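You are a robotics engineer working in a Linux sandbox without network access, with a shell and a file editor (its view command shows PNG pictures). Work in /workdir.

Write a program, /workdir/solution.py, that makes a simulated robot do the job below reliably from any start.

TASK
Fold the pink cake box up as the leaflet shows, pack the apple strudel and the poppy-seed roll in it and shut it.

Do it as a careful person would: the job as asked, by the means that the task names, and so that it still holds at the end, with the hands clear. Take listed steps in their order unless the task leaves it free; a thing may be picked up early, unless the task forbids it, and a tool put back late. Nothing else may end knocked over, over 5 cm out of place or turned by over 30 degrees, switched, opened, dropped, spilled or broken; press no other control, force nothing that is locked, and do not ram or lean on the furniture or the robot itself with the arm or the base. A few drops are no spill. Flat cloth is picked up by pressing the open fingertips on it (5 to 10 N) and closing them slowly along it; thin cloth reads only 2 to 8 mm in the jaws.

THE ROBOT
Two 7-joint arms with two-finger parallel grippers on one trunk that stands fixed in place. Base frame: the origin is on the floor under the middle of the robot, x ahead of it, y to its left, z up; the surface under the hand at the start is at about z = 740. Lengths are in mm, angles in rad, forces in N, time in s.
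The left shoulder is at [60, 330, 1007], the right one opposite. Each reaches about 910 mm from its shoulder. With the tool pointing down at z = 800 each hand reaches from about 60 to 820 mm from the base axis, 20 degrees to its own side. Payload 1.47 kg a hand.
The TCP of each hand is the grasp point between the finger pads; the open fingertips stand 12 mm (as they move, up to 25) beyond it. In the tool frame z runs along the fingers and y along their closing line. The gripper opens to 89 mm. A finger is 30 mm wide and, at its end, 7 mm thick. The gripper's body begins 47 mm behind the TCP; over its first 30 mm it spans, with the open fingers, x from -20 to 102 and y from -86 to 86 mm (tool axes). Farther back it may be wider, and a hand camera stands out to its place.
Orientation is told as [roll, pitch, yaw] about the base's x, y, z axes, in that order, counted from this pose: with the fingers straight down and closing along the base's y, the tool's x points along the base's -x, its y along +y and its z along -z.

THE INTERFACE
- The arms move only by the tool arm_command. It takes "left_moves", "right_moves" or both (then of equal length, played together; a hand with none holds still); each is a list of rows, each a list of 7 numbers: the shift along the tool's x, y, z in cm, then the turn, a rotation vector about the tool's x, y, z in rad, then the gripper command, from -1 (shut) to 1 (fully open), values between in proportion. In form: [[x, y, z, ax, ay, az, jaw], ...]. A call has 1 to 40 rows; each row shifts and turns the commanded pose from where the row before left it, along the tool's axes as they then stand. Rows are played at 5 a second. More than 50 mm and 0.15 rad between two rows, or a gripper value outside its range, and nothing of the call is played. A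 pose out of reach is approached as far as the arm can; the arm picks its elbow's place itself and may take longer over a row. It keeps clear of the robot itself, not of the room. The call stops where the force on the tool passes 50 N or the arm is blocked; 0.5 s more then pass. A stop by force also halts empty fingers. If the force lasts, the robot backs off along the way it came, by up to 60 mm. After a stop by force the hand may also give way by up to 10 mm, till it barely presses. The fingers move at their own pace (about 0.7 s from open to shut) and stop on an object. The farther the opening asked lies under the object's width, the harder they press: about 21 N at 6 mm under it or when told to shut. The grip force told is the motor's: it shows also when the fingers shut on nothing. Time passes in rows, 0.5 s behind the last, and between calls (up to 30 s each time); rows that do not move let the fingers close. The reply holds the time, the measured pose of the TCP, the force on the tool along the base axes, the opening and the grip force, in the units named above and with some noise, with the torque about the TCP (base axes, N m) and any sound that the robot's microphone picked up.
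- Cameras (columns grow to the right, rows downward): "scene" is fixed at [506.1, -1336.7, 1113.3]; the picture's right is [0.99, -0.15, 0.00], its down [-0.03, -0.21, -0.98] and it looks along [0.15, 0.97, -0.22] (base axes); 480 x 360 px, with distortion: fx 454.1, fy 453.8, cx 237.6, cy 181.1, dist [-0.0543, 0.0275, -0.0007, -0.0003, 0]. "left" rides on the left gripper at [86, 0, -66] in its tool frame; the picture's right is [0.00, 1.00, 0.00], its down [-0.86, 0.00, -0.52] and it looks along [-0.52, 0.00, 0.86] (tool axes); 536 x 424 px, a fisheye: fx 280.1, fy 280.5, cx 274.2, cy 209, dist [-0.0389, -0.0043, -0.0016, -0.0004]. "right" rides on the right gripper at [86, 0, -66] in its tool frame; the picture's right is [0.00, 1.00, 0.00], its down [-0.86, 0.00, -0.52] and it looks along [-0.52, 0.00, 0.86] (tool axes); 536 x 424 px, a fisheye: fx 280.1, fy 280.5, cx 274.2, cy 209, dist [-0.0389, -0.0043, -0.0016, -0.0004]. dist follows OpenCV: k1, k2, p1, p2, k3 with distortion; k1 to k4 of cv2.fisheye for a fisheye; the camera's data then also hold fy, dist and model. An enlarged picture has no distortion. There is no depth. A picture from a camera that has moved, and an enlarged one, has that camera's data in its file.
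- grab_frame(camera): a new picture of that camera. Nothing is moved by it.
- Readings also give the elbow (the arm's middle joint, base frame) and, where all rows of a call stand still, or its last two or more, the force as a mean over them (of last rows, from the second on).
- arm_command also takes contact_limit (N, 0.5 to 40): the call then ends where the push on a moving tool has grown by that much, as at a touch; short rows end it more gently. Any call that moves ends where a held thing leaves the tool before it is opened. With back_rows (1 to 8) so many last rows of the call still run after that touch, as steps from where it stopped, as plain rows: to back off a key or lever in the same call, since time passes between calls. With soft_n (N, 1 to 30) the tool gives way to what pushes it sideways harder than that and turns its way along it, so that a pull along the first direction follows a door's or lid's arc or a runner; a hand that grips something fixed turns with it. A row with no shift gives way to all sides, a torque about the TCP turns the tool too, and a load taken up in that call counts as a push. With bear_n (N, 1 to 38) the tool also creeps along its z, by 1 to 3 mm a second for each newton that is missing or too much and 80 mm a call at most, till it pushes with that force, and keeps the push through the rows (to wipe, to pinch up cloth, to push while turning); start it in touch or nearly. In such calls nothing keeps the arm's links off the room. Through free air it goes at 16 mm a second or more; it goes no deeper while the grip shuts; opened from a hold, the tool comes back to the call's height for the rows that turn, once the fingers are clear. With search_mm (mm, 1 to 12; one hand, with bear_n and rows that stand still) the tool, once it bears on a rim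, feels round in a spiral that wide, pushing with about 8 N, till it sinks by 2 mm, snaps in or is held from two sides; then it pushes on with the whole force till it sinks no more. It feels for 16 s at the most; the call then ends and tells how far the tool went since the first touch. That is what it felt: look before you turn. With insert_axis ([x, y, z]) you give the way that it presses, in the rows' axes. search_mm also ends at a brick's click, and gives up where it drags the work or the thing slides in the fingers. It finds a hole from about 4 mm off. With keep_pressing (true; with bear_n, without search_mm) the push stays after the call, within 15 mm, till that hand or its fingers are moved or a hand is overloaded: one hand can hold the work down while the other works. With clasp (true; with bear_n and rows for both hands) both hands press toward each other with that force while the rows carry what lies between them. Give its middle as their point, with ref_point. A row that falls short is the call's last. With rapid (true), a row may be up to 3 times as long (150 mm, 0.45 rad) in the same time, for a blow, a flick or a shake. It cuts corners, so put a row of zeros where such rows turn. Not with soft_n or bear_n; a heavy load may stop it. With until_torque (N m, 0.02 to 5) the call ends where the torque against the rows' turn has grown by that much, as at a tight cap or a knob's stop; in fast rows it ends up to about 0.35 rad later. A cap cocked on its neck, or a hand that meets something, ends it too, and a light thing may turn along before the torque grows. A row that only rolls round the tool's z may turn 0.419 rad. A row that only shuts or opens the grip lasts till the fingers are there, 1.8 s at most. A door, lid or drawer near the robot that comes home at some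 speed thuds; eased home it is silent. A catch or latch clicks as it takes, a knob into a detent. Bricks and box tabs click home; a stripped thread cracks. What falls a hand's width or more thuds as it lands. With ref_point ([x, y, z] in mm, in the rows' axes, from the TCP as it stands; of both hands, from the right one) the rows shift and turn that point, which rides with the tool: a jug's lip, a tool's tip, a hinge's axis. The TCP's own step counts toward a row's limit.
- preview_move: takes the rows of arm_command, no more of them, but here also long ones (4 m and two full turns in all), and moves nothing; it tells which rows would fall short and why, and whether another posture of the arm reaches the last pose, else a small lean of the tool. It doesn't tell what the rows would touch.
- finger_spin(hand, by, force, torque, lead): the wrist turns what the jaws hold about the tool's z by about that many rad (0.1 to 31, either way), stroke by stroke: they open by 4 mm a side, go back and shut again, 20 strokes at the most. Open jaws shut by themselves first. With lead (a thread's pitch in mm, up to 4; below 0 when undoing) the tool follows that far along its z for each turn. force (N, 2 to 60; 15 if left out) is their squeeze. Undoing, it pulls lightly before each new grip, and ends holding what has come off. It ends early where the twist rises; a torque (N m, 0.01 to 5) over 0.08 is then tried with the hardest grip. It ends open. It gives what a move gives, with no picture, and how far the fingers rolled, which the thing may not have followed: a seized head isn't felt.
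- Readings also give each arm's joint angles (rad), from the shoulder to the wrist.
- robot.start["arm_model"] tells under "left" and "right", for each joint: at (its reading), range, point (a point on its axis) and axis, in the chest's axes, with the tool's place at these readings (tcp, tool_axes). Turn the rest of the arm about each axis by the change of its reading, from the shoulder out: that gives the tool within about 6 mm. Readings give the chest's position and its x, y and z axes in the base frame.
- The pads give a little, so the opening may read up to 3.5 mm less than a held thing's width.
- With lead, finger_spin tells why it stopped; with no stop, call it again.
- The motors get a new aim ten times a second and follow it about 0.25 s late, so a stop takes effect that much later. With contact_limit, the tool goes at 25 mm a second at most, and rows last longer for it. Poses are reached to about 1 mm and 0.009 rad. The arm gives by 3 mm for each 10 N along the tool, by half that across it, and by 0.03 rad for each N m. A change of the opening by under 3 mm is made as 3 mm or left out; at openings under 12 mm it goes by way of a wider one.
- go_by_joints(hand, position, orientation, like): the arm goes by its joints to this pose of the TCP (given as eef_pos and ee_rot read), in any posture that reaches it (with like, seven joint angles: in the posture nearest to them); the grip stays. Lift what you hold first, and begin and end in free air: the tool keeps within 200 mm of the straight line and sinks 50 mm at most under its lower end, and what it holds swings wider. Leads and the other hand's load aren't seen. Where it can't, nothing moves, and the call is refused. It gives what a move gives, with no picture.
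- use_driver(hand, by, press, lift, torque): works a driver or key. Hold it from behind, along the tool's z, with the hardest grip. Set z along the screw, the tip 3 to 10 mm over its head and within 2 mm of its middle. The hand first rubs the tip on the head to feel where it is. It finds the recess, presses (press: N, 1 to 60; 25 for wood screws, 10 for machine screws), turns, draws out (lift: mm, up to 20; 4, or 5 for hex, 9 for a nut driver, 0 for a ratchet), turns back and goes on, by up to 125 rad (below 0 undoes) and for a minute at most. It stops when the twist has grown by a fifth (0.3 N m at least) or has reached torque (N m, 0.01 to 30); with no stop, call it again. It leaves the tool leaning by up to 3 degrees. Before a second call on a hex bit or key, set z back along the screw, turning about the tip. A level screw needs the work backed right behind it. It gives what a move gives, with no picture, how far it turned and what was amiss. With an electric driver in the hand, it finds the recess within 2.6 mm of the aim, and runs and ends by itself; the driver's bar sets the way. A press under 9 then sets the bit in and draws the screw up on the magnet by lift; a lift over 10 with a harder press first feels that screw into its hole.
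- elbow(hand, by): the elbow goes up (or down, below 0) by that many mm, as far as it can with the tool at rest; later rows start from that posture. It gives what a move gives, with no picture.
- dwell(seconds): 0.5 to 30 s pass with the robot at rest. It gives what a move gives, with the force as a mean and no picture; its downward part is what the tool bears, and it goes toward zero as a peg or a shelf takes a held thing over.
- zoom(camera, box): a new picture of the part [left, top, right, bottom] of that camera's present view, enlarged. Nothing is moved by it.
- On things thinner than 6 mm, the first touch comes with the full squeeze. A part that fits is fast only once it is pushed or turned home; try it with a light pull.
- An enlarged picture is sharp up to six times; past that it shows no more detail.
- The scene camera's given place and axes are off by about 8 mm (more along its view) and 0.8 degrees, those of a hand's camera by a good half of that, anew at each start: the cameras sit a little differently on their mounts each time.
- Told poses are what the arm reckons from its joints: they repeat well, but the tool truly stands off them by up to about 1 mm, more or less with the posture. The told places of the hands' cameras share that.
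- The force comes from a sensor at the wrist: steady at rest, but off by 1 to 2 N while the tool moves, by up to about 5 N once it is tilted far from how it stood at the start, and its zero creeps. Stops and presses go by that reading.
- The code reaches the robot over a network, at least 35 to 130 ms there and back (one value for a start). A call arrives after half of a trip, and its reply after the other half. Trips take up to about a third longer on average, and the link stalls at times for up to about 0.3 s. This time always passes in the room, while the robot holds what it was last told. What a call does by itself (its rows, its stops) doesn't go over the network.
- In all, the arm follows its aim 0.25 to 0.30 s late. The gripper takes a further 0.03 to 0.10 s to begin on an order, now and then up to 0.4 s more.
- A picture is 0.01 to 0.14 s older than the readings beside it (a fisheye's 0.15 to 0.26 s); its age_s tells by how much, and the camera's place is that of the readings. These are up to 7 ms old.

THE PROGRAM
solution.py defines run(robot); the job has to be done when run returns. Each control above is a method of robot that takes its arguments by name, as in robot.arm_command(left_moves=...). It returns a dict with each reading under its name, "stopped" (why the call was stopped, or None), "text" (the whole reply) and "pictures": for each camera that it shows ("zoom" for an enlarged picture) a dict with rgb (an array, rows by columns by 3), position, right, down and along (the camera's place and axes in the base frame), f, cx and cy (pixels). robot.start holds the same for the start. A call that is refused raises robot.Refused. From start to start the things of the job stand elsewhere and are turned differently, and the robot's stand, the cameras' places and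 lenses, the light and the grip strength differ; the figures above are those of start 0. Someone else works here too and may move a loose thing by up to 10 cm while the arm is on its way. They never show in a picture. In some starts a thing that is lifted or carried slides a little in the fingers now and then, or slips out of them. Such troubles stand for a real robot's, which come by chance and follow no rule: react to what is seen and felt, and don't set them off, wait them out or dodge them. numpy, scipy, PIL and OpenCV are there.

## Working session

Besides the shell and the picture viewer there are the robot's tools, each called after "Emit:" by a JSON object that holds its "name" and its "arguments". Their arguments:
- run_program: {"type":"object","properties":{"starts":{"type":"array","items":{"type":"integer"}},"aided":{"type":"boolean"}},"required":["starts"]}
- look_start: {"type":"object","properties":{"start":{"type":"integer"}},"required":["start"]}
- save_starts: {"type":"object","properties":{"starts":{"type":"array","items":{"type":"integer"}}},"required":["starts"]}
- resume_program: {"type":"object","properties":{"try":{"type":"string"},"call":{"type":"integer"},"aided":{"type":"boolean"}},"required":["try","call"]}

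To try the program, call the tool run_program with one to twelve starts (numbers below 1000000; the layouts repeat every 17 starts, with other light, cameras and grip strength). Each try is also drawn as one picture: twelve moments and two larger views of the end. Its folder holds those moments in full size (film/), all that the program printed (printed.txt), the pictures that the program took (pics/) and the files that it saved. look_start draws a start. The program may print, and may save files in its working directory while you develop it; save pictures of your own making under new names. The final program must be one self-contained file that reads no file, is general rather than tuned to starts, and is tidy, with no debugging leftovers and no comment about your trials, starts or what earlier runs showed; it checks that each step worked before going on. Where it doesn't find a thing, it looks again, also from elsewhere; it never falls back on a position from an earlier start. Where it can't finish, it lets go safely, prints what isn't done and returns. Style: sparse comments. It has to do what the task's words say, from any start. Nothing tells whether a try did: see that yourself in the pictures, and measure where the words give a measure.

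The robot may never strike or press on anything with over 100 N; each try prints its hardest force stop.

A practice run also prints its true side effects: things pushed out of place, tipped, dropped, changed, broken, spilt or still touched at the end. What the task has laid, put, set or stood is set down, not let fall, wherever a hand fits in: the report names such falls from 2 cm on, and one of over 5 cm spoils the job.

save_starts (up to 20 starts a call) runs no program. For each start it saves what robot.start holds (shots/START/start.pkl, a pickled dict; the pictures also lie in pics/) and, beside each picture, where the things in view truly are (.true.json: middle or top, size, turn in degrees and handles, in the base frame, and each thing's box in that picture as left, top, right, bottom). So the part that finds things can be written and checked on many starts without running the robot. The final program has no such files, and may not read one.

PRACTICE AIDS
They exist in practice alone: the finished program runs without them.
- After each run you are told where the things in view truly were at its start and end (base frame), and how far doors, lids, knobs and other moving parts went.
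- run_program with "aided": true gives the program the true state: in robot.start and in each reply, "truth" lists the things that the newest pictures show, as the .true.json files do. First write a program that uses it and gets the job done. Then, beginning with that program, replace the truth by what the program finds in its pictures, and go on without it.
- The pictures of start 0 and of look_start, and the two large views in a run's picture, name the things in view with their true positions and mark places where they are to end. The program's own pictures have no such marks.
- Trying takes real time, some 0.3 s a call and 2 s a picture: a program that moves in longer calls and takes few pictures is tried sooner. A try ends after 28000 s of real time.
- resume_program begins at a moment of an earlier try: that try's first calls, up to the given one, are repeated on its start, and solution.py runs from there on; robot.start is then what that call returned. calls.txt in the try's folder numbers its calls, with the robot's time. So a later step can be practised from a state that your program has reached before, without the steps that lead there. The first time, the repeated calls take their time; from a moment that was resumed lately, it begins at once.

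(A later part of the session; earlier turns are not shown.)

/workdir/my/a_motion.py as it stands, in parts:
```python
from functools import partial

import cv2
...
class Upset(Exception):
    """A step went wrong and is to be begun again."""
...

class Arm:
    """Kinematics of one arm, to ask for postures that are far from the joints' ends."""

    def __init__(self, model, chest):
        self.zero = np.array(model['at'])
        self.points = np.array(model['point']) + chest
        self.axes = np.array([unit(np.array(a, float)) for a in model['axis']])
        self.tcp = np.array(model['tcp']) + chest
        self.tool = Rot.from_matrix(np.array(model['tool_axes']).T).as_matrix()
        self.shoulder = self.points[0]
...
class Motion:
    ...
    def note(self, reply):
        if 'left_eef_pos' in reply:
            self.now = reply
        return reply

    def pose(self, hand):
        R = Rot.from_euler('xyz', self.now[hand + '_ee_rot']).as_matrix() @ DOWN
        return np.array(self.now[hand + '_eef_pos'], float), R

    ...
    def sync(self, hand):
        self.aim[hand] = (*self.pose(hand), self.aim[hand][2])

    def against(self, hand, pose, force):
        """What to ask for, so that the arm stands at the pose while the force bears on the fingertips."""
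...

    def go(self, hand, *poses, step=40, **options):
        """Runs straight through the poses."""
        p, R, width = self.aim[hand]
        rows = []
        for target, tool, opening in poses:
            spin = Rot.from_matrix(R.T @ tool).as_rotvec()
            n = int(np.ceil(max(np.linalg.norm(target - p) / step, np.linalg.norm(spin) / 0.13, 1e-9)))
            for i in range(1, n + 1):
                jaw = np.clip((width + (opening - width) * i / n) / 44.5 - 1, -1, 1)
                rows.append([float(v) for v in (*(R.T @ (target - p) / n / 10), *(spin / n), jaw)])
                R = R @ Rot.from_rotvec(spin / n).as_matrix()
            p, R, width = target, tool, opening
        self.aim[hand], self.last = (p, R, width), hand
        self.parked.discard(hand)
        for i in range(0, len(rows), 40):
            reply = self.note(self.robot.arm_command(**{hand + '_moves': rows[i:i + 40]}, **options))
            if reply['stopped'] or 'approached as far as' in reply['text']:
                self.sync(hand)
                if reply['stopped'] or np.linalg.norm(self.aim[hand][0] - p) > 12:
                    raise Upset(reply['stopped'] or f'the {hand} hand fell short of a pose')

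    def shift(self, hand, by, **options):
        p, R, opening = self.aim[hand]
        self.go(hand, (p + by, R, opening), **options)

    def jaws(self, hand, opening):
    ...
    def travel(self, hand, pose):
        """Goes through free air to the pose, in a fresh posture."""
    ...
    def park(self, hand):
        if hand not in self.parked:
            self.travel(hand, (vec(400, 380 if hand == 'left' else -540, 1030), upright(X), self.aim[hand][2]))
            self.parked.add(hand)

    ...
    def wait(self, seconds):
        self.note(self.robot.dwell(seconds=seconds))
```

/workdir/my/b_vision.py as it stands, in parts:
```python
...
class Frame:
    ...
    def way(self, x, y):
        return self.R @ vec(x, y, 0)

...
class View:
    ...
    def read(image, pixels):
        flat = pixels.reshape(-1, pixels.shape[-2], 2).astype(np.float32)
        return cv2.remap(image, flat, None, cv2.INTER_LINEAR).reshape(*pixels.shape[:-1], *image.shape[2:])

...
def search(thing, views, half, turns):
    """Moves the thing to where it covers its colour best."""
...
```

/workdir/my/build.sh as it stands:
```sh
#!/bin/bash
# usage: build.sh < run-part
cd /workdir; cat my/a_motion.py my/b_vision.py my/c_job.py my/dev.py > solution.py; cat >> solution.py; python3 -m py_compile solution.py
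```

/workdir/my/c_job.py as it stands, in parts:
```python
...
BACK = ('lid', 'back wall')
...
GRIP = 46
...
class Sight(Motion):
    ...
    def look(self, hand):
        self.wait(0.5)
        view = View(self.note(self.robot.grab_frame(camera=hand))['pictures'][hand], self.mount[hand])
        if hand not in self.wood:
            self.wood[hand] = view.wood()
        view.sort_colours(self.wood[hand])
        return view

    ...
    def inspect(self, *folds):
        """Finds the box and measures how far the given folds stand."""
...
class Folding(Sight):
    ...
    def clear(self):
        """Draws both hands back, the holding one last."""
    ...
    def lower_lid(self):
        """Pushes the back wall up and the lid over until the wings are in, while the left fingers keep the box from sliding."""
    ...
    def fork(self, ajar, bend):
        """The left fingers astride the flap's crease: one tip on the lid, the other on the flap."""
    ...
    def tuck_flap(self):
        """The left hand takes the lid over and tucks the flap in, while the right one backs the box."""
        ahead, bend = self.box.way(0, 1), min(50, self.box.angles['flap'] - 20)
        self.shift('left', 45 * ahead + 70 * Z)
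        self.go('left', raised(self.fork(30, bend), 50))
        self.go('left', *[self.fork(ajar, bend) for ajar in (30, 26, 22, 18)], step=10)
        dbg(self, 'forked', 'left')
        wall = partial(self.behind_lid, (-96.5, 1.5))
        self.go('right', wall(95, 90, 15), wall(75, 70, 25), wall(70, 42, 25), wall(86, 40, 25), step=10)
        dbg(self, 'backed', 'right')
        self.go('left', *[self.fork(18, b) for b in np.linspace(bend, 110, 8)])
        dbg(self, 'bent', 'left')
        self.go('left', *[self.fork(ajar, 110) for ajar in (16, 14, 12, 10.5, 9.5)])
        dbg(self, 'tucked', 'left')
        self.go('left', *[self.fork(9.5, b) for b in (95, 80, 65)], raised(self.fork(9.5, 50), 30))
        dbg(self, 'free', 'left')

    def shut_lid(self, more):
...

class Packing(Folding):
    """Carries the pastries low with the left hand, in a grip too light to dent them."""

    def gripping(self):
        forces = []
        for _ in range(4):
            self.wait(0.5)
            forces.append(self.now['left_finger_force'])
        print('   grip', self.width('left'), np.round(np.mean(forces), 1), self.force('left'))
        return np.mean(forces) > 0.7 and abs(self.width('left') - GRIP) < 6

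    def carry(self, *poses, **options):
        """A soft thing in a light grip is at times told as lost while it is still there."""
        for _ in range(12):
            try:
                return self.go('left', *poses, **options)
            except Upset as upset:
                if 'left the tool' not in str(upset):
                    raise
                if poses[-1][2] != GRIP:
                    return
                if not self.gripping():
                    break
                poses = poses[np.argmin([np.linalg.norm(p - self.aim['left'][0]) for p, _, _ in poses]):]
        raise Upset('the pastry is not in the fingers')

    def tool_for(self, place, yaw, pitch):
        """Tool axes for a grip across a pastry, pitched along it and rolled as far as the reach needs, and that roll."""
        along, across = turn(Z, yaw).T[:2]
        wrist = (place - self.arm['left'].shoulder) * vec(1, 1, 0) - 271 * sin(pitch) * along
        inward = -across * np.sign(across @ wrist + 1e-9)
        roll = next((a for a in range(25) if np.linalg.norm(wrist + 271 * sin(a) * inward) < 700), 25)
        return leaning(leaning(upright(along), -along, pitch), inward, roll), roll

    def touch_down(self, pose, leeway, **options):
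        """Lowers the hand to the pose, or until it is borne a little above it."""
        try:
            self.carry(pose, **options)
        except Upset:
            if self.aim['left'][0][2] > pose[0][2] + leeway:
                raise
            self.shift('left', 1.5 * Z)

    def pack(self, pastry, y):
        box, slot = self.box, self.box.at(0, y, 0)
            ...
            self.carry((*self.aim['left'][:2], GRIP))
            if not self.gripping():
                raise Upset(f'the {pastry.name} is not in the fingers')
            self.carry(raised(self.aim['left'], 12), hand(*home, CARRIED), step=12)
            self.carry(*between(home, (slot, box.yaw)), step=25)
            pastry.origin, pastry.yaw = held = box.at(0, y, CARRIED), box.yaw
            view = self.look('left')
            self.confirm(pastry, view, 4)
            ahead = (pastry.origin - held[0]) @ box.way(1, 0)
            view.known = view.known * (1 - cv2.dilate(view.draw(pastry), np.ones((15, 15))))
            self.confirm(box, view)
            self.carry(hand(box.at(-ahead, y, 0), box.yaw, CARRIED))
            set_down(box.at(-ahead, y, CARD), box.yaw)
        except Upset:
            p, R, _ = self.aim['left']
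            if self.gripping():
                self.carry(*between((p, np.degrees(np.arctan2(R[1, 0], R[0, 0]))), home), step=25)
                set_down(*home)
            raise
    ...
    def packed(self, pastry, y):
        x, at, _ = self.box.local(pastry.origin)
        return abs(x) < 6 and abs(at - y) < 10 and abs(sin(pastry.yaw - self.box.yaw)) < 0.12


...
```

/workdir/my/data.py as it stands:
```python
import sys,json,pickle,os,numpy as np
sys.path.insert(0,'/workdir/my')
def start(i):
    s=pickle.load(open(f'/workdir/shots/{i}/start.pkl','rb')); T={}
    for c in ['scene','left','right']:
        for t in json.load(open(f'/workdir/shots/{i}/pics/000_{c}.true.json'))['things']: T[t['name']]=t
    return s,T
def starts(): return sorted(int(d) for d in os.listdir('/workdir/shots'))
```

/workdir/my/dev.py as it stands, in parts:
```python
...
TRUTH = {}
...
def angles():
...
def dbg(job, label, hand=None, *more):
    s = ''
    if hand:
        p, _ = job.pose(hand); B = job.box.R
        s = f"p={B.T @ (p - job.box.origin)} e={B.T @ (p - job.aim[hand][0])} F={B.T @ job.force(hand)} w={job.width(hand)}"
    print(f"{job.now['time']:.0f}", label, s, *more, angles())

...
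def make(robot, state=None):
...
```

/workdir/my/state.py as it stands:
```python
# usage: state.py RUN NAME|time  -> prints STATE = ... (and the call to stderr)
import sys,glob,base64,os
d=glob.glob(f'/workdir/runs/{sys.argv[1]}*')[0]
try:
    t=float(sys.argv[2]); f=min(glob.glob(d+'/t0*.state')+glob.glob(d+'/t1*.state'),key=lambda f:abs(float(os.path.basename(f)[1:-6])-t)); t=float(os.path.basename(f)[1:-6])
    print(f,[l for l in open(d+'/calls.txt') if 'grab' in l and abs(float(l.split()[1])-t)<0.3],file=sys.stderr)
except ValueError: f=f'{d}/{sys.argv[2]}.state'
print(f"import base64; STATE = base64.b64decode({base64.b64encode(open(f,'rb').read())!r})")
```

Emit:
{"name": "resume_program", "arguments": {"try": "061_start0", "call": 260, "aided": true}}

```text
start 0: the program crashed; ended at 1179 s after 457 calls; force stops 0; side effects: none; picture: runs/062_start0/film.png
truly, at the start (base frame, mm): pink cake box middle [607.0, -113.0, 741.0], turned 175.0 degrees; apple strudel middle [800.0, 210.0, 769.0], turned -145.0 degrees; pink cake box inside top [607.0, -115.0, 743.0], turned 175.0 degrees; poppy-seed roll middle [731.0, 162.0, 769.0], turned -145.0 degrees; pink cake box right front ear middle [502.0, 18.0, 741.0], turned to -0.0 degrees (shut 90.0, open 0.0); pink cake box right back ear middle [482.0, -223.0, 741.0], turned to 0.0 degrees (shut 90.0, open 0.0); pink cake box right side middle [492.0, -104.0, 741.0], turned to 0.0 degrees (shut 90.0, open 0.0); pink cake box inner wall middle [622.0, 61.0, 741.0], turned to 0.0 degrees (shut 90.0, open 0.0); pink cake box right lid wing middle [481.0, -343.0, 741.0], turned to 0.0 degrees (shut 90.0, open 0.0); pink cake box wall top middle [619.0, 34.0, 741.0], turned to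 -0.0 degrees (shut 90.0, open 0.0); pink cake box front wall middle [617.0, 7.0, 741.0], turned to -0.0 degrees (shut 90.0, open 0.0); pink cake box back wall middle [597.0, -234.0, 741.0], turned to -0.0 degrees (shut 90.0, open 0.0); pink cake box lid middle [587.0, -349.0, 741.0], turned to 0.0 degrees (shut 90.0, open 0.0); cooling board middle [765.0, 186.0, 747.0], turned -145.0 degrees; pink cake box left back ear middle [712.0, -243.0, 741.0], turned to 0.0 degrees (shut 90.0, open 0.0); pink cake box lid flap middle [578.0, -459.0, 741.0], turned to 0.0 degrees (shut 90.0, open 0.0)
truly, at the end (base frame, mm): pink cake box middle [531.0, -125.0, 741.0], turned 180.0 degrees; apple strudel middle [529.0, -94.0, 758.0], turned -91.0 degrees; poppy-seed roll middle [532.0, -169.0, 758.0], turned -91.0 degrees; pink cake box wall top middle [532.0, -32.0, 789.0], turned to 92.8 degrees (shut 90.0, open 0.0); pink cake box inner wall middle [532.0, -36.0, 766.0], turned to 86.3 degrees (shut 90.0, open 0.0); pink cake box front wall middle [532.0, -29.0, 766.0], turned to 89.4 degrees (shut 90.0, open 0.0); pink cake box right front ear middle [470.0, -32.0, 765.0], turned to 89.6 degrees (shut 90.0, open 0.0); pink cake box left front ear middle [594.0, -32.0, 765.0], turned to 89.6 degrees (shut 90.0, open 0.0); pink cake box right side middle [440.0, -125.0, 766.0], turned to 90.1 degrees (shut 90.0, open 0.0); pink cake box left side middle [623.0, -126.0, 766.0], turned to 90.2 degrees (shut 90.0, open 0.0); pink cake box right back ear middle [467.0, -221.0, 765.0], turned to 85.2 degrees (shut 90.0, open 0.0); pink cake box left back ear middle [596.0, -221.0, 765.0], turned to 85.4 degrees (shut 90.0, open 0.0); pink cake box back wall middle [531.0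, -243.0, 754.0], turned to 31.3 degrees (shut 90.0, open 0.0); pink cake box right lid wing middle [444.0, -293.0, 858.0], turned to 90.1 degrees (shut 90.0, open 0.0); pink cake box lid middle [531.0, -308.0, 846.0], turned to 29.0 degrees (shut 90.0, open 0.0); pink cake box left lid wing middle [618.0, -294.0, 858.0], turned to 90.7 degrees (shut 90.0, open 0.0)
truly, parts that move: pink cake box right front ear turns from 90 (shut) to 0 (open) degrees: -0 at the start, -68.8 to 164.1 on the way, 89.6 at the end; pink cake box right back ear turns from 90 (shut) to 0 (open) degrees: 0 at the start, -68.8 to 165.5 on the way, 85.2 at the end; pink cake box right side turns from 90 (shut) to 0 (open) degrees: 0 at the start, 0 to 157.8 on the way, 90.1 at the end; pink cake box inner wall turns from 90 (shut) to 0 (open) degrees: 0 at the start, 0 to 108.8 on the way, 86.3 at the end; pink cake box right lid wing turns from 90 (shut) to 0 (open) degrees: 0 at the start, 0 to 156.5 on the way, 90.1 at the end; pink cake box wall top turns from 90 (shut) to 0 (open) degrees: -0 at the start, -0 to 97.5 on the way, 92.8 at the end; pink cake box front wall turns from 90 (shut) to 0 (open) degrees: -0 at the start, -0.1 to 90.7 on the way, 89.4 at the end; pink cake box back wall turns from 90 (shut) to 0 (open) degrees: -0 at the start, -0.1 to 70.5 on the way, 31.3 at the end
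[-0.4 -0.  -1.7] w=46.7  |531 -125 0
Once more: the apple strudel does not lie in its place
    v45 pink  share=0.99 doubt=1.1 err=[ 1.3  1.5 -0.3] far back ear=81/85
    v46 apple share=0.83 doubt=1.6 err=[-3.6  1.4  0. ] 0
    v47 apple share=0.88 doubt=1.2 err=[-0.7  1.   0. ] -0
   grip 46.7 2.5 [-0.3 -0.5  1.4]
    v48 apple share=0.52 doubt=2.6 err=[ 3.1 -0.9  0. ] -1
    v48 pink  share=0.78 doubt=1.5 err=[ 0.  -0.5 -0.7]
  STOP stopped in row 11 (left hand): the force on the tool changed by as much as was asked; the commanded pose now lies on the row's line, as far along as the tool got
1081 down p=[-3.7 32.1 31.2] e=[-0.3  0.3  0. ] F=[-0.4  0.1 -1.9] w=46.7  |531 -125 0
    v49 pink  share=0.99 doubt=1.1 err=[ 1.2  1.7 -0.3] far back ear=81/85
    v50 apple share=0.87 doubt=1.5 err=[-3.  1.  0.] -0
    v51 apple share=0.89 doubt=1.2 err=[-0.2  1.   0. ] -0
   grip 47.2 2.7 [-0.6 -1.4  2.5]
    v52 apple share=0.52 doubt=2.1 err=[ 2.9 -1.9  2. ] -1
    v52 pink  share=0.80 doubt=1.5 err=[ 0.2 -0.7 -0.7]
  STOP stopped in row 11 (left hand): the force on the tool changed by as much as was asked; the commanded pose now lies on the row's line, as far along as the tool got
1128 down p=[-3.6 32.  31.5] e=[-0.3  0.3 -0.7] F=[-0.8  0.2 -2.1] w=46.4  |531 -125 0
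    v53 pink  share=0.99 doubt=1.1 err=[ 1.3  1.9 -0.3] far back ear=81/85
    v54 apple share=0.84 doubt=1.5 err=[-3.9  0.9  0. ] -0
    v55 apple share=0.88 doubt=1.1 err=[-1.2  0.4  0. ] -0
   grip 45.1 3.8 [-0.7 -0.6  2.7]
    v56 apple share=0.67 doubt=1.0 err=[2.1 4.1 1. ] -1
    v56 pink  share=0.80 doubt=1.4 err=[ 0.1 -0.4 -0.7]
  STOP stopped in row 11 (left hand): the force on the tool changed by as much as was asked; the commanded pose now lies on the row's line, as far along as the tool got
1175 down p=[-3.4 32.1 31.4] e=[-0.   0.5 -0.2] F=[-0.4 -0.2 -1.8] w=45.1  |531 -125 0
Once more: the apple strudel does not lie in its place
Traceback (most recent call last):
  File "solution.py", line 1242, in run
    job.pack_all(); save_state(job,'packed')
    ~~~~~~~~~~~~^^
  File "solution.py", line 1141, in pack_all
    self.attempt(partial(pack, pastry, y))
    ~~~~~~~~~~~~^^^^^^^^^^^^^^^^^^^^^^^^^^
  File "solution.py", line 1079, in attempt
    raise Failed
<run_path>.Failed
```

```bash
cd /workdir; cat runs/062_start0/printed.txt | head -60; cat my/vis.py; cat my/t5.py
```

```text
518 hold p=[-17.4  37.7  30.8] e=[ 6.  -1.4 17.6] F=[-2.6  4.2 22.3] w=0.0 Rbear=85 Rside=90 Lbear=85 walltop=93 Rlidwing=91 Lside=90 Rfear=90 innerwall=86 fwall=89 Lfear=90 lidflap=79 Llidwing=92 |531 -125 0
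    v1 pink  share=0.85 doubt=1.3 err=[ 0.9  1.7 -0.4]
526 pried p=[  -3.4 -244.3  181.1] e=[-1.   0.6 -0. ] F=[-0.5 -1.6  0.2] w=0.0 8.0 lid=54 |531 -125 0
535 lid up p=[  -0.2 -185.3   50.2] e=[-0.2 -1.6 -0.1] F=[ 0.  -4.2  1.7] w=0.0 bwall=8 lid=64 |531 -125 0
539 wall up p=[  -0.3 -112.2   97.1] e=[-0.3 -0.1  1.3] F=[-1.2 -2.5  2.9] w=0.0 Rbear=89 bwall=70 Lbear=88 lid=58 |531 -125 0
    v2 pink  share=0.87 doubt=1.2 err=[ 1.2  2.5 -0.4] lid=37/29 far back ear=81/86 far wing=95/91
    v3 pink  share=1.00 doubt=1.2 err=[ 1.4  2.1 -0.4] far back ear=81/86
    v4 poppy share=0.84 doubt=1.4 err=[ 1.9 -1.8  0. ] -1
    v4 poppy share=0.54 doubt=1.7 err=[  4.7  -4.1 -14. ] -1
    v5 poppy share=0.85 doubt=1.0 err=[-0.4  1.4  0. ] -1
   grip 47.2 2.3 [0.1 0.  1.9]
    v6 poppy share=0.56 doubt=2.2 err=[-1.6  3.1  1. ] -0
    v6 pink  share=0.91 doubt=1.5 err=[ 0.2 -1.  -0.7]
  STOP stopped in row 11 (left hand): the force on the tool changed by as much as was asked; the commanded pose now lies on the row's line, as far along as the tool got
599 down p=[  0.4 -41.5  32.4] e=[-0.3  0.3  0. ] F=[-0.4  0.1 -1.9] w=46.7 Rbear=85 bwall=31 Lbear=86 lid=29 |531 -126 0
    v7 pink  share=1.00 doubt=1.1 err=[ 1.2  2.5 -0.3] far back ear=81/86
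    v8 poppy share=0.88 doubt=1.3 err=[2.7 1.2 0. ] -0
    v9 pink  share=0.99 doubt=1.1 err=[ 1.4  2.5 -0.4] far back ear=81/86
    v10 apple share=0.85 doubt=1.3 err=[-2.2  2.7  0. ] -1
    v10 apple share=0.58 doubt=1.7 err=[ -4.3   6.5 -14. ] -0
    v11 apple share=0.86 doubt=1.0 err=[ 0.2 -0.1  0. ] -1
   grip 47.2 2.5 [-0.1  0.3  1.2]
    v12 apple share=0.73 doubt=1.0 err=[1.2 2.6 1. ] 0
    v12 pink  share=0.91 doubt=0.7 err=[-0.2  0.6 -0.6]
  STOP stopped in row 11 (left hand): the force on the tool changed by as much as was asked; the commanded pose now lies on the row's line, as far along as the tool got
663 down p=[-3.1 31.6 39.5] e=[ 0.1 -0.1  0.3] F=[-0.7  0.2 -1.8] w=47.2  |531 -126 0
    v13 pink  share=0.99 doubt=1.2 err=[ 1.4  2.2 -0.4] far back ear=81/86
    v14 apple share=0.86 doubt=1.4 err=[-3.5  0.8  0. ] -0
    v15 apple share=0.87 doubt=1.1 err=[-0.8  0.4  0. ] -0
   grip 47.2 2.4 [-0.3 -0.2  2. ]
    v16 apple share=0.53 doubt=2.6 err=[ 2.9 -1.2  1. ] 0
    v16 pink  share=0.69 doubt=1.6 err=[ 0.4 -0.7 -0.7]
  STOP stopped in row 11 (left hand): the force on the tool changed by as much as was asked; the commanded pose now lies on the row's line, as far along as the tool got
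710 down p=[-3.3 32.2 31.4] e=[-0.3  0.3 -0.3] F=[-0.7  0.4 -1.8] w=46.7  |531 -125 0
    v17 pink  share=0.99 doubt=1.1 err=[ 1.   1.5 -0.4] far back ear=81/86
    v18 apple share=0.84 doubt=1.5 err=[-3.9  0.8  0. ] 0
    v19 apple share=0.87 doubt=1.2 err=[-1.2  0.8  0. ] 0
   grip 46.7 2.2 [-0.3 -0.3  1.4]
    v20 apple share=0.74 doubt=1.0 err=[2.6 3.1 0. ] 0
    v20 pink  share=0.70 doubt=1.5 err=[-0.3 -0.6 -0.7]
754 down p=[-3.1 32.2 29.9] e=[0.3 0.2 0.6] F=[-0.8  0.3 -0.9] w=46.7  |531 -125 0
Once more: the apple strudel does not lie in its place
    v21 pink  share=0.99 doubt=1.1 err=[ 1.6  1.4 -0.4] far back ear=81/86
    v22 apple share=0.86 doubt=1.4 err=[-3.3  0.6  0. ] 0
    v23 apple share=0.90 doubt=1.1 err=[-0.7  0.2  0. ] 0
   grip 46.7 2.2 [-0.1  0.   1.3]
    v24 apple share=0.76 doubt=1.0 err=[2.2 3.1 0. ] -0
    v24 pink  share=0.75 doubt=1.6 err=[ 0.8 -0.6 -0.7]
800 down p=[-3.  32.1 29.6] e=[0.3 0.1 0.3] F=[-0.9  0.7 -0.7] w=46.7  |531 -125 0
    v25 pink  share=0.99 doubt=1.1 err=[ 1.3  1.3 -0.4] far back ear=81/86
    v26 apple share=0.82 doubt=1.5 err=[-3.7  1.6  0. ] -0
    v27 apple share=0.88 doubt=1.2 err=[-1.   0.9  0. ] 0
   grip 46.7 2.4 [-0.3  0.   0.8]
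    v28 apple share=0.74 doubt=1.0 err=[3.3 2.7 0. ] -0
    v28 pink  share=0.73 doubt=1.5 err=[-0.2 -0.6 -0.7]
  STOP stopped in row 11 (left hand): the force on the tool changed by as much as was asked; the commanded pose now lies on the row's line, as far along as the tool got
848 down p=[-3.6 31.9 31.2] e=[-0.   0.2 -0.1] F=[-0.3 -0.  -1.8] w=46.4  |531 -125 0
    v29 pink  share=1.00 doubt=1.1 err=[ 1.   1.2 -0.3] far back ear=81/86
    v30 apple share=0.85 doubt=1.6 err=[-3.8  1.1  0. ] 0
    v31 apple share=0.90 doubt=1.1 err=[-1.   0.6  0. ] 0
import sys,time
sys.path.insert(0,'/workdir/my')
exec(open('/workdir/my/a_motion.py').read()+open('/workdir/my/b_vision.py').read())
from data import *
from PIL import Image
np.set_printoptions(precision=1, suppress=True, linewidth=200)
def overlay(view,things,scale=1,tint=None):
    im=view.lens['rgb'].copy()
    if tint is not None: im=np.repeat((np.clip(tint,0,1)*255).astype(np.uint8)[...,None],3,2); im[view.known<0.5]=(0,0,120)
    im=cv2.resize(im,None,fx=scale,fy=scale,interpolation=cv2.INTER_CUBIC)
    for th in things:
        for sheet,R,t in view.faces(th):
            cv2.polylines(im,[np.round(((view.project(sheet.loop@R.T+t)+0.5)*scale-0.5)*16).astype(np.int32)],True,(0,255,255),1,cv2.LINE_AA,4)
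        f,n,e,_=view.edges(th,4)
        for p in e: cv2.circle(im,tuple(np.round((p+0.5)*scale-0.5).astype(int)),1,(0,255,0),-1)
    return im
def montage(ims,cols=3,out='/workdir/my/m.png'):
    h,w=ims[0].shape[:2]; M=np.zeros((h*((len(ims)+cols-1)//cols),w*cols,3),np.uint8)
    for k,i in enumerate(ims): M[k//cols*h:k//cols*h+h,k%cols*w:k%cols*w+w]=i
    Image.fromarray(M).save(out)
wrap=lambda a,p=360:(a+p/2)%p-p/2
import pickle,glob
NAMES = {n: n.replace('near', 'right').replace('far', 'left').replace('wing', 'lid wing').replace('flap', 'lid flap') for n in Box.PANELS}
def true_box(T):
    b = T['pink cake box']; box = Box(*b['centre'][:2], (b['yaw'] + 360) % 360 - 180)
    for n, m in NAMES.items():
        if m in T and 'now' in T[m]: box.angles[n] = T[m]['now'] if abs(T[m]['now']) > 0.3 else 0.0
    return box
def rec(run,n):
    d=pickle.load(open(glob.glob(f'/workdir/runs/{run}*')[0]+f'/v{n:03d}.pkl','rb'))
    v=View(d['picture'],d['mount']); v.sort_colours(d['wood'])
    b=Box(*d['box'][0][:2],d['box'][1]); b.angles=d['box'][2]
    d['P']={n:Pastry(n,o[0],o[1],y,o[2]) for n,o,y in d['pastries']}
    return v,b,d
exec(open('/workdir/my/vis.py').read())
V=[]
for run,ns in (('055_start0',(1,38,39)),('055_start15',(1,34,35)),('056_start15',(1,2,3,4,5,6))):
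    last=rec(run,ns[-1])[2]['mount']
    for n in ns:
        v,b,d=rec(run,n); v.mount=last if run[:3]=='055' else v.mount
        V.append((run,n,v,d))
def test(k,layers,show=False):
    Pastry.LAYERS=[(h, Sheet(mirrored((l, -w), (l, w)), 0)) for h,w,l in layers]
    out=[]
    for run,n,v,d in V:
        T=d['truth']
        if k not in d['fresh']: continue
        for dx in (3,):
            P=Pastry(k,*(np.array(T[k]['centre'][:2])+dx),T[k]['yaw']+90+1,T[k]['centre'][2]-15)
            sh,do=fit(P,[v]); e=(P.origin+15*Z-T[k]['centre'])@P.R
            out.append((sh,*e[:2],wrap(P.yaw-T[k]['yaw']-90)))
            if show: print(run,n,f'{np.linalg.norm(v.eye-P.origin):.0f} {sh:.2f} {do:.1f}',e[:2],f'{out[-1][-1]:.1f}')
    out=np.array(out); return out[:,0].mean(),np.sqrt((out[:,1:]**2).mean(0))
if __name__=='__main__':
  for k in ('apple strudel','poppy-seed roll'):
    print(k)
    for layers in ([(7,25.5,75),(22,25.5,75),(29,19,75)],[(7,25,73),(21,25,73),(29,18,72)],[(20,25,74),(29,19,72)],[(22,24,73),(29,19,72)],[(26,23,73)],[(4,23,73),(10,25,73),(20,25,73),(29,18,71)],[(12,25,73),(21,25,73),(29,18,71)]):
        r=test(k,layers); print(layers,round(r[0],2),r[1])
```

```bash
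cd /workdir; python3 - <<'EOF'
s=open('my/c_job.py').read()
s=s.replace('''        try:
            self.carry(pose, **options)
        except Upset:
            if self.aim['left'][0][2] > pose[0][2] + leeway:
                raise
            self.shift('left', 1.5 * Z)
''','''        for allowed in (3, 3, leeway):
            try:
                return self.carry(pose, **options)
            except Upset:
                short = self.aim['left'][0][2] - pose[0][2]
                self.shift('left', 1.5 * Z)
                if short < allowed:
                    return
        raise Upset('something is in the way of the fingers')
''')
s=s.replace('''            ahead = (pastry.origin - held[0]) @ box.way(1, 0)
''','''            ahead = (pastry.origin - held[0]) @ box.way(1, 0)
            ahead -= np.clip(ahead, -3, 3)
''')
s=s.replace("return abs(x) < 6 and","return abs(x) < 10 and")
open('my/c_job.py','w').write(s)
EOF
(python3 my/state.py 062_start0 720; cat <<'EOF'
def run(robot):
    job=make(robot,STATE)
    job.shut_lid(0)
    job.clear()
    job.inspect(BACK)
EOF
) | my/build.sh
```

```text
/workdir/runs/062_start0/t00720.5.state ['393 720.5 s grab_frame\n']
```

Emit:
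{"name": "resume_program", "arguments": {"try": "062_start0", "call": 393, "aided": true}}

```text
start 0: the program crashed; ended at 768 s after 22 calls; force stops 0; side effects: cake box lid is still touched; picture: runs/063_start0/film.png
truly, at the start (base frame, mm): pink cake box middle [607.0, -113.0, 741.0], turned 175.0 degrees; apple strudel middle [800.0, 210.0, 769.0], turned -145.0 degrees; pink cake box inside top [607.0, -115.0, 743.0], turned 175.0 degrees; poppy-seed roll middle [731.0, 162.0, 769.0], turned -145.0 degrees; pink cake box right front ear middle [502.0, 18.0, 741.0], turned to -0.0 degrees (shut 90.0, open 0.0); pink cake box right back ear middle [482.0, -223.0, 741.0], turned to 0.0 degrees (shut 90.0, open 0.0); pink cake box right side middle [492.0, -104.0, 741.0], turned to 0.0 degrees (shut 90.0, open 0.0); pink cake box inner wall middle [622.0, 61.0, 741.0], turned to 0.0 degrees (shut 90.0, open 0.0); pink cake box right lid wing middle [481.0, -343.0, 741.0], turned to 0.0 degrees (shut 90.0, open 0.0); pink cake box wall top middle [619.0, 34.0, 741.0], turned to -0.0 degrees (shut 90.0, open 0.0); pink cake box front wall middle [617.0, 7.0, 741.0], turned to -0.0 degrees (shut 90.0, open 0.0); pink cake box back wall middle [597.0, -234.0, 741.0], turned to -0.0 degrees (shut 90.0, open 0.0); pink cake box lid middle [587.0, -349.0, 741.0], turned to 0.0 degrees (shut 90.0, open 0.0); cooling board middle [765.0, 186.0, 747.0], turned -145.0 degrees; pink cake box left back ear middle [712.0, -243.0, 741.0], turned to 0.0 degrees (shut 90.0, open 0.0); pink cake box lid flap middle [578.0, -459.0, 741.0], turned to 0.0 degrees (shut 90.0, open 0.0)
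truly, at the end (base frame, mm): pink cake box middle [532.0, -126.0, 741.0], turned 179.0 degrees; apple strudel middle [531.0, -95.0, 758.0], turned -91.0 degrees; poppy-seed roll middle [533.0, -171.0, 758.0], turned -92.0 degrees; pink cake box wall top middle [534.0, -33.0, 789.0], turned to 92.8 degrees (shut 90.0, open 0.0); pink cake box back wall middle [531.0, -223.0, 766.0], turned to 89.9 degrees (shut 90.0, open 0.0); pink cake box lid flap middle [534.0, -40.0, 765.0], turned to 88.7 degrees (shut 90.0, open 0.0); pink cake box inner wall middle [534.0, -36.0, 766.0], turned to 86.4 degrees (shut 90.0, open 0.0); pink cake box front wall middle [534.0, -29.0, 766.0], turned to 89.4 degrees (shut 90.0, open 0.0); pink cake box lid middle [532.0, -131.0, 787.0], turned to 91.5 degrees (shut 90.0, open 0.0); pink cake box right back ear middle [466.0, -218.0, 765.0], turned to 89.6 degrees (shut 90.0, open 0.0); pink cake box left back ear middle [595.0, -220.0, 765.0], turned to 89.6 degrees (shut 90.0, open 0.0); pink cake box right lid wing middle [445.0, -127.0, 768.0], turned to 89.0 degrees (shut 90.0, open 0.0); pink cake box right side middle [441.0, -125.0, 766.0], turned to 90.2 degrees (shut 90.0, open 0.0); pink cake box left lid wing middle [619.0, -130.0, 768.0], turned to 89.6 degrees (shut 90.0, open 0.0); pink cake box left side middle [624.0, -128.0, 766.0], turned to 90.3 degrees (shut 90.0, open 0.0); cooling board middle [765.0, 186.0, 747.0], turned -145.0 degrees
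truly, parts that move: pink cake box right front ear turns from 90 (shut) to 0 (open) degrees: -0 at the start, -0 to -0 on the way, -0 at the end; pink cake box right back ear turns from 90 (shut) to 0 (open) degrees: 0 at the start, 0 to 90 on the way, 89.6 at the end; pink cake box right side turns from 90 (shut) to 0 (open) degrees: 0 at the start, 0 to 90.5 on the way, 90.2 at the end; pink cake box inner wall turns from 90 (shut) to 0 (open) degrees: 0 at the start, 0 to 86.4 on the way, 86.4 at the end; pink cake box right lid wing turns from 90 (shut) to 0 (open) degrees: 0 at the start, 0 to 91.2 on the way, 89 at the end; pink cake box wall top turns from 90 (shut) to 0 (open) degrees: -0 at the start, -0 to 93 on the way, 92.8 at the end; pink cake box front wall turns from 90 (shut) to 0 (open) degrees: -0 at the start, -0 to 89.4 on the way, 89.4 at the end; pink cake box back wall turns from 90 (shut) to 0 (open) degrees: -0 at the start, -0 to 90.5 on the way, 89.9 at the end
    v1 pink  share=0.89 doubt=0.6 err=[-2.3 -1.2 -0.5]
743 lid up p=[  -0.  -165.5   80. ] e=[-0.   0.2 -0.3] F=[ 0.1 -2.4  0.6] w=0.0 lidflap=78 Rlidwing=90 lid=36 Llidwing=91 Rbear=86 Rside=90 bwall=42 Lbear=87 walltop=93 Lside=90 innerwall=86 fwall=89 |531 -125 0
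746 wall up p=[  0.5 -80.5  95.6] e=[ 0.5 -0.1  0.8] F=[-0.1 -2.9  0.6] w=0.0 lid=55 Rbear=90 bwall=90 Lbear=90 |531 -125 0
748 lid down p=[  0.6 -72.9  90.1] e=[ 0.6 -0.   0.5] F=[-0.2 -3.5  1.2] w=0.0 lid=66 |531 -125 0
755 forked p=[ -0.4  87.  123. ] e=[-0.4  0.   0.5] F=[ 0.2 -0.9  0.1] w=35.6 lid=71 |531 -125 0
758 backed p=[   0.1 -122.9   57. ] e=[ 0.1  0.3 -0.1] F=[ 0.2 -1.8  0.3] w=0.0  |531 -125 0
761 bent p=[  0.   72.3 112.4] e=[0.  0.1 0.7] F=[ 0.7 -0.7  0. ] w=35.9 lidflap=100 lid=76 bwall=86 |532 -125 0
762 tucked p=[-0.2 79.5 86.3] e=[-0.2 -0.   0.2] F=[ 1.7 -2.5 -0.9] w=35.9 lidflap=102 lid=84 |532 -126 0
764 free p=[ -0.4  96.  124.2] e=[-0.4  0.3 -0.4] F=[ 0.3 -1.8 -0.7] w=35.6 lidflap=79 lid=73 bwall=88 |532 -126 0
  STOP stopped in row 12 (left hand): the held thing left the tool; the commanded pose is now the measured one
Traceback (most recent call last):
  File "solution.py", line 1245, in run
    job.shut_lid(0)
    ~~~~~~~~~~~~^^^
  File "solution.py", line 956, in shut_lid
    self.go('left', press(box.at(0, 60, 80)), *[press(box.at(0, 62, 49.5), (4 + more / 2) * Z)] * 2, step=6)
    ~~~~~~~^^^^^^^^^^^^^^^^^^^^^^^^^^^^^^^^^^^^^^^^^^^^^^^^^^^^^^^^^^^^^^^^^^^^^^^^^^^^^^^^^^^^^^^^^^^^^^^^^
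  File "solution.py", line 161, in go
    raise Upset(reply['stopped'] or f'the {hand} hand fell short of a pose')
<run_path>.Upset: stopped in row 12 (left hand): the held thing left the tool; the commanded pose is now the measured one
```

```bash
cd /workdir; ls runs/063_start0/film runs/063_start0/pics; tail -24 runs/063_start0/calls.txt
```

```text
runs/063_start0/film:
00_504s.png
01_535s.png
02_535s.png
03_563s.png
04_593s.png
05_624s.png
06_624s.png
07_659s.png
08_694s.png
09_733s.png
10_733s.png
11_768s.png

runs/063_start0/pics:
446_right.json
446_right.png
455_left.json
455_left.png
392 720.5 s dwell
393 720.5 s grab_frame
394 722.3 s go_by_joints
395 724.7 s arm_command
396 727.2 s go_by_joints
397 729.5 s arm_command
398 730.5 s arm_command
399 733.4 s arm_command
400 734.5 s dwell
401 734.6 s grab_frame
402 735.6 s arm_command
403 737.4 s arm_command
404 742.7 s arm_command
405 746.5 s arm_command
406 747.7 s arm_command
407 749.1 s arm_command
408 751.4 s arm_command
409 755.0 s arm_command
410 758.5 s arm_command
411 760.7 s arm_command
412 762.4 s arm_command
413 764.0 s arm_command
414 765.3 s arm_command
415 768.3 s arm_command
```

View /workdir/runs/063_start0/film.png

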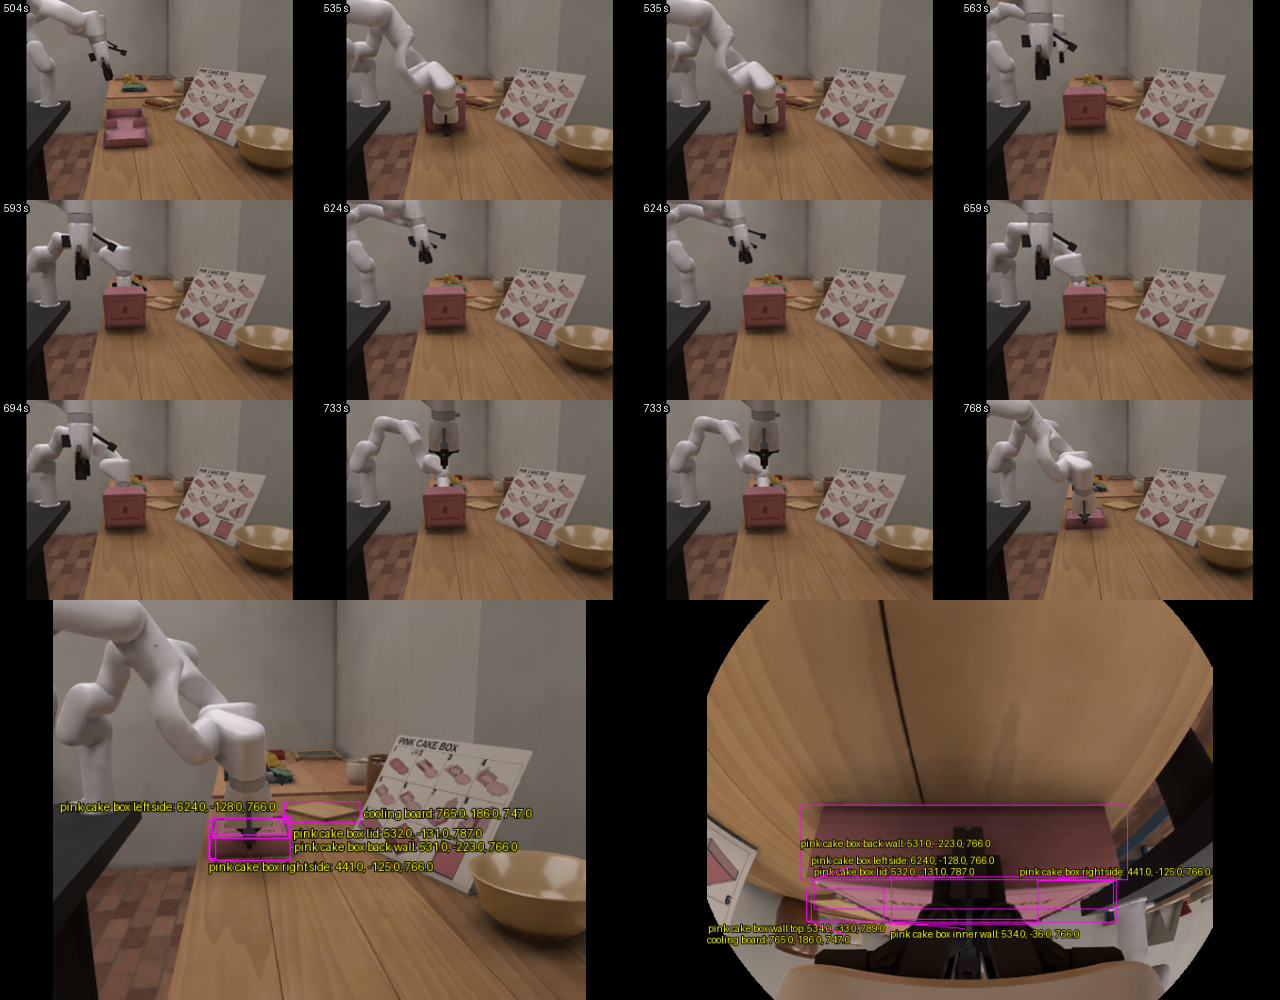

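```bash
cd /workdir; python3 - <<'EOF'
s=open('my/a_motion.py').read()
a=s.index("    def go(self, hand"); b=s.index("    def shift(self")
s=s[:a]+'''    def go(self, hand, *poses, step=40, **options):
        """Runs straight through the poses."""
        self.last = hand
        self.parked.discard(hand)
        for _ in range(20):
            way, rows = cut_into_rows(self.aim[hand], poses, step)
            reply = self.note(self.robot.arm_command(**{hand + '_moves': rows[:40]}, **options))
            stop = reply['stopped'] or ''
            done = int(re.search(r'row (\\d+)', stop)[1]) - 1 if 'left the tool' in stop else min(len(rows), 40)
            self.aim[hand] = target = way[min(done, len(way) - 1, 39)]
            if stop or 'approached as far as' in reply['text']:
                self.sync(hand)
                if 'left the tool' in stop:
                    self.check_hold(hand)
                elif stop or np.linalg.norm(self.aim[hand][0] - target[0]) > 12:
                    raise Upset(stop or f'the {hand} hand fell short of a pose')
            poses = way[done:]
            if not poses:
                return
        raise Upset(f'the {hand} hand is stopped again and again')

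    def check_hold(self, hand):
        """Called where the robot tells that something has left the fingers, as card that they only brush does."""

'''+s[b:]
s=s.replace('''class Arm:
''','''def cut_into_rows(start, poses, step):
    """The way from the start through the poses in short steps: as poses, and as rows for the robot."""
    (p, R, width), way, rows = start, [], []
    for target, tool, opening in poses:
        spin = Rot.from_matrix(R.T @ tool).as_rotvec()
        n = int(np.ceil(max(np.linalg.norm(target - p) / step, np.linalg.norm(spin) / 0.13, 1e-9)))
        for i in range(1, n + 1):
            jaw = width + (opening - width) * i / n
            rows.append([float(v) for v in (*(R.T @ (target - p) / n / 10), *(spin / n), np.clip(jaw / 44.5 - 1, -1, 1))])
            R = R @ Rot.from_rotvec(spin / n).as_matrix()
            way.append((p + (target - p) * i / n, R, jaw))
        p, R, width = way[-1] = target, tool, opening
    return way, rows


class Arm:
''').replace("from functools import partial\n","import re\nfrom functools import partial\n")
open('my/a_motion.py','w').write(s)

s=open('my/c_job.py').read()
a=s.index("    def carry(self"); b=s.index("    def tool_for(")
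s=s[:a]+'''    def check_hold(self, hand):
        """A soft thing in a light grip is at times told as lost while it is still there."""
        if hand == 'left' and self.aim[hand][2] == GRIP and not self.gripping():
            raise Upset('the pastry is not in the fingers')

'''+s[b:]
s=s.replace("self.carry(","self.go('left', ")
a=s.index("        self.go('left', *[self.fork(9.5, b) for b in (95, 80, 65)]"); b=s.index("class Packing")
s=s[:a]+'''        self.go('left', *[self.fork(*pose) for pose in ((9.5, 95), (9, 80), (8.5, 65), (7.5, 50), (6, 35), (4, 20))])
        dbg(self, 'free', 'left')

    def shut_lid(self, more):
        if self.box.angles['lid'] < 78:
            self.lower_lid()
            self.tuck_flap()
        else:
            self.park('right')
            self.travel('left', self.fork(40, 15))
            self.go('left', self.fork(15, 15))
        self.go('left', self.fork(0, 15), *[self.against('left', self.fork(-2, 15), (3 + more / 2) * Z)] * 2, step=6)
        self.wait(20)
        dbg(self, 'pressed', 'left')
        self.go('left', self.fork(4, 15), step=4)
        dbg(self, 'released', 'left')
        self.shift('right', 15 * self.box.way(0, -1))
        dbg(self, 'unbacked', 'right')


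'''+s[b:]
open('my/c_job.py','w').write(s)
EOF
grep -n "self.aim\[hand\] = target" my/a_motion.py
```

```text
167:            self.aim[hand] = target = way[min(done, len(way) - 1, 39)]
```

```bash
cd /workdir; (python3 my/state.py 062_start0 720; cat <<'EOF'
def run(robot):
    job=make(robot,STATE)
    job.shut_lid(0)
    job.clear()
    dbg(job,'clear')
    job.inspect(BACK)
    print(job.box.angles)
    for i in range(3):
        job.wait(20); job.look('right'); dbg(job,'later',None,TRUTH['lid']['now'],TRUTH['back wall']['now'])
EOF
) | my/build.sh
```

```text
/workdir/runs/062_start0/t00720.5.state ['393 720.5 s grab_frame\n']
```

Emit:
{"name": "resume_program", "arguments": {"try": "062_start0", "call": 393, "aided": true}}

```text
start 0: the program ran to its end; ended at 867 s after 43 calls; force stops 0; side effects: none; picture: runs/064_start0/film.png
truly, at the start (base frame, mm): pink cake box middle [607.0, -113.0, 741.0], turned 175.0 degrees; apple strudel middle [800.0, 210.0, 769.0], turned -145.0 degrees; pink cake box inside top [607.0, -115.0, 743.0], turned 175.0 degrees; poppy-seed roll middle [731.0, 162.0, 769.0], turned -145.0 degrees; pink cake box right front ear middle [502.0, 18.0, 741.0], turned to -0.0 degrees (shut 90.0, open 0.0); pink cake box right back ear middle [482.0, -223.0, 741.0], turned to 0.0 degrees (shut 90.0, open 0.0); pink cake box right side middle [492.0, -104.0, 741.0], turned to 0.0 degrees (shut 90.0, open 0.0); pink cake box inner wall middle [622.0, 61.0, 741.0], turned to 0.0 degrees (shut 90.0, open 0.0); pink cake box right lid wing middle [481.0, -343.0, 741.0], turned to 0.0 degrees (shut 90.0, open 0.0); pink cake box wall top middle [619.0, 34.0, 741.0], turned to -0.0 degrees (shut 90.0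, open 0.0); pink cake box front wall middle [617.0, 7.0, 741.0], turned to -0.0 degrees (shut 90.0, open 0.0); pink cake box back wall middle [597.0, -234.0, 741.0], turned to -0.0 degrees (shut 90.0, open 0.0); pink cake box lid middle [587.0, -349.0, 741.0], turned to 0.0 degrees (shut 90.0, open 0.0); cooling board middle [765.0, 186.0, 747.0], turned -145.0 degrees; pink cake box left back ear middle [712.0, -243.0, 741.0], turned to 0.0 degrees (shut 90.0, open 0.0); pink cake box lid flap middle [578.0, -459.0, 741.0], turned to 0.0 degrees (shut 90.0, open 0.0)
truly, at the end (base frame, mm): pink cake box middle [531.0, -125.0, 741.0], turned 180.0 degrees; apple strudel middle [530.0, -94.0, 758.0], turned -91.0 degrees; poppy-seed roll middle [532.0, -169.0, 758.0], turned -91.0 degrees; pink cake box back wall middle [531.0, -223.0, 766.0], turned to 87.4 degrees (shut 90.0, open 0.0); pink cake box left back ear middle [595.0, -219.0, 765.0], turned to 89.4 degrees (shut 90.0, open 0.0); pink cake box right back ear middle [466.0, -218.0, 765.0], turned to 89.4 degrees (shut 90.0, open 0.0); pink cake box lid middle [531.0, -133.0, 788.0], turned to 93.4 degrees (shut 90.0, open 0.0); pink cake box left lid wing middle [618.0, -130.0, 769.0], turned to 90.7 degrees (shut 90.0, open 0.0); pink cake box right lid wing middle [444.0, -129.0, 769.0], turned to 90.1 degrees (shut 90.0, open 0.0); pink cake box left side middle [623.0, -126.0, 766.0], turned to 90.3 degrees (shut 90.0, open 0.0); pink cake box right side middle [440.0, -125.0, 766.0], turned to 90.1 degrees (shut 90.0, open 0.0); pink cake box wall top middle [532.0, -32.0, 789.0], turned to 92.9 degrees (shut 90.0, open 0.0); pink cake box lid flap middle [532.0, -40.0, 767.0], turned to 86.3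 degrees (shut 90.0, open 0.0); pink cake box inner wall middle [532.0, -36.0, 766.0], turned to 86.3 degrees (shut 90.0, open 0.0); pink cake box front wall middle [532.0, -29.0, 766.0], turned to 89.4 degrees (shut 90.0, open 0.0); cake box leaflet middle [946.0, -290.0, 873.0], turned -70.0 degrees
truly, parts that move: pink cake box right front ear turns from 90 (shut) to 0 (open) degrees: -0 at the start, -0 to -0 on the way, -0 at the end; pink cake box right back ear turns from 90 (shut) to 0 (open) degrees: 0 at the start, 0 to 90 on the way, 89.4 at the end; pink cake box right side turns from 90 (shut) to 0 (open) degrees: 0 at the start, 0 to 90.2 on the way, 90.1 at the end; pink cake box inner wall turns from 90 (shut) to 0 (open) degrees: 0 at the start, 0 to 86.3 on the way, 86.3 at the end; pink cake box right lid wing turns from 90 (shut) to 0 (open) degrees: 0 at the start, 0 to 90.1 on the way, 90.1 at the end; pink cake box wall top turns from 90 (shut) to 0 (open) degrees: -0 at the start, -0 to 92.9 on the way, 92.9 at the end; pink cake box front wall turns from 90 (shut) to 0 (open) degrees: -0 at the start, -0 to 89.4 on the way, 89.4 at the end; pink cake box back wall turns from 90 (shut) to 0 (open) degrees: -0 at the start, -0 to 90.5 on the way, 87.4 at the end
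    v1 pink  share=0.88 doubt=0.6 err=[-2.1 -1.2 -0.5]
743 lid up p=[   0.1 -165.    79.9] e=[ 0.1  0.7 -0.4] F=[-0.2 -2.4  0.4] w=0.0 lidflap=78 Rlidwing=90 lid=36 Llidwing=91 Rbear=86 Rside=90 bwall=43 Lbear=87 walltop=93 Lside=90 innerwall=86 fwall=89 |531 -125 0
746 wall up p=[  0.2 -80.7  95.5] e=[ 0.2 -0.3  0.7] F=[-0.1 -3.3  0.7] w=0.0 lid=55 Rbear=90 bwall=90 Lbear=90 |531 -125 0
748 lid down p=[  0.2 -73.   90.7] e=[ 0.2 -0.2  1.1] F=[ 0.5 -3.7  1.5] w=0.0 lid=65 |531 -125 0
753 forked p=[  0.2  87.2 123.1] e=[0.2 0.2 0.6] F=[-0.2 -1.   0. ] w=35.6 lid=71 |531 -125 0
757 backed p=[  -0.2 -122.7   57.6] e=[-0.2  0.5  0.5] F=[ 0.2 -1.8  0.2] w=0.0  |531 -125 0
759 bent p=[  0.6  72.7 111.9] e=[0.6 0.5 0.2] F=[ 0.1 -0.4  0.3] w=35.9 lidflap=99 lid=76 bwall=86 |532 -125 0
761 tucked p=[-0.1 79.7 85.6] e=[-0.1  0.1 -0.5] F=[ 0.5 -1.8 -0.8] w=35.9 lidflap=102 lid=84 |532 -126 0
763 free p=[ 0.1 95.6 84.2] e=[ 0.1 -0.1  0.2] F=[-0.3 -0.8 -0.1] w=35.6 lidflap=92 lid=87 bwall=89 |532 -125 0
785 pressed p=[-0.5 97.2 64.2] e=[ 0.3 -0.5  1.5] F=[ 0.2 -1.5  2.5] w=35.9 lidflap=87 lid=93 |531 -125 0
787 released p=[-0.1 94.3 85.4] e=[-0.1 -0.3  0.1] F=[-0.2 -0.3 -0.2] w=35.6 bwall=87 |531 -125 0
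788 unbacked p=[  -0.1 -137.9   57.6] e=[-0.1  0.3  0.5] F=[ 0.  -1.7  0.3] w=0.0  |531 -125 0
791 clear   |531 -125 0
    v2 pink  share=0.99 doubt=1.5 err=[ 1.4 -0.8 -0.2] lid=89/93 flap=80/86 near front ear=90/0 near back ear=81/89 far front ear=90/0 far back ear=81/89
    v3 pink  share=0.99 doubt=1.0 err=[ 2.   1.2 -0.7] lid=89/93 near front ear=90/0 near back ear=81/89 far front ear=90/0 far back ear=81/89
{'floor': 0.0, 'front wall': np.float64(86.63329656216347), 'wall top': np.float64(90.53190398373589), 'inner wall': np.float64(89.96219911245393), 'back wall': 90.0, 'lid': np.float64(88.8529218088432), 'flap': 90.0, 'near side': np.float64(90.72348141229324), 'near front ear': np.float64(89.99914715970807), 'near back ear': np.float64(81.12737659947231), 'near wing': np.float64(88.95014012680564), 'far side': np.float64(91.11306166085392), 'far front ear': np.float64(90.07720718302797), 'far back ear': np.float64(80.94889104620034), 'far wing': np.float64(89.83727720421612)}
823 later  93.4 87.4  |531 -125 0
845 later  93.4 87.4  |531 -125 0
867 later  93.4 87.4  |531 -125 0
```

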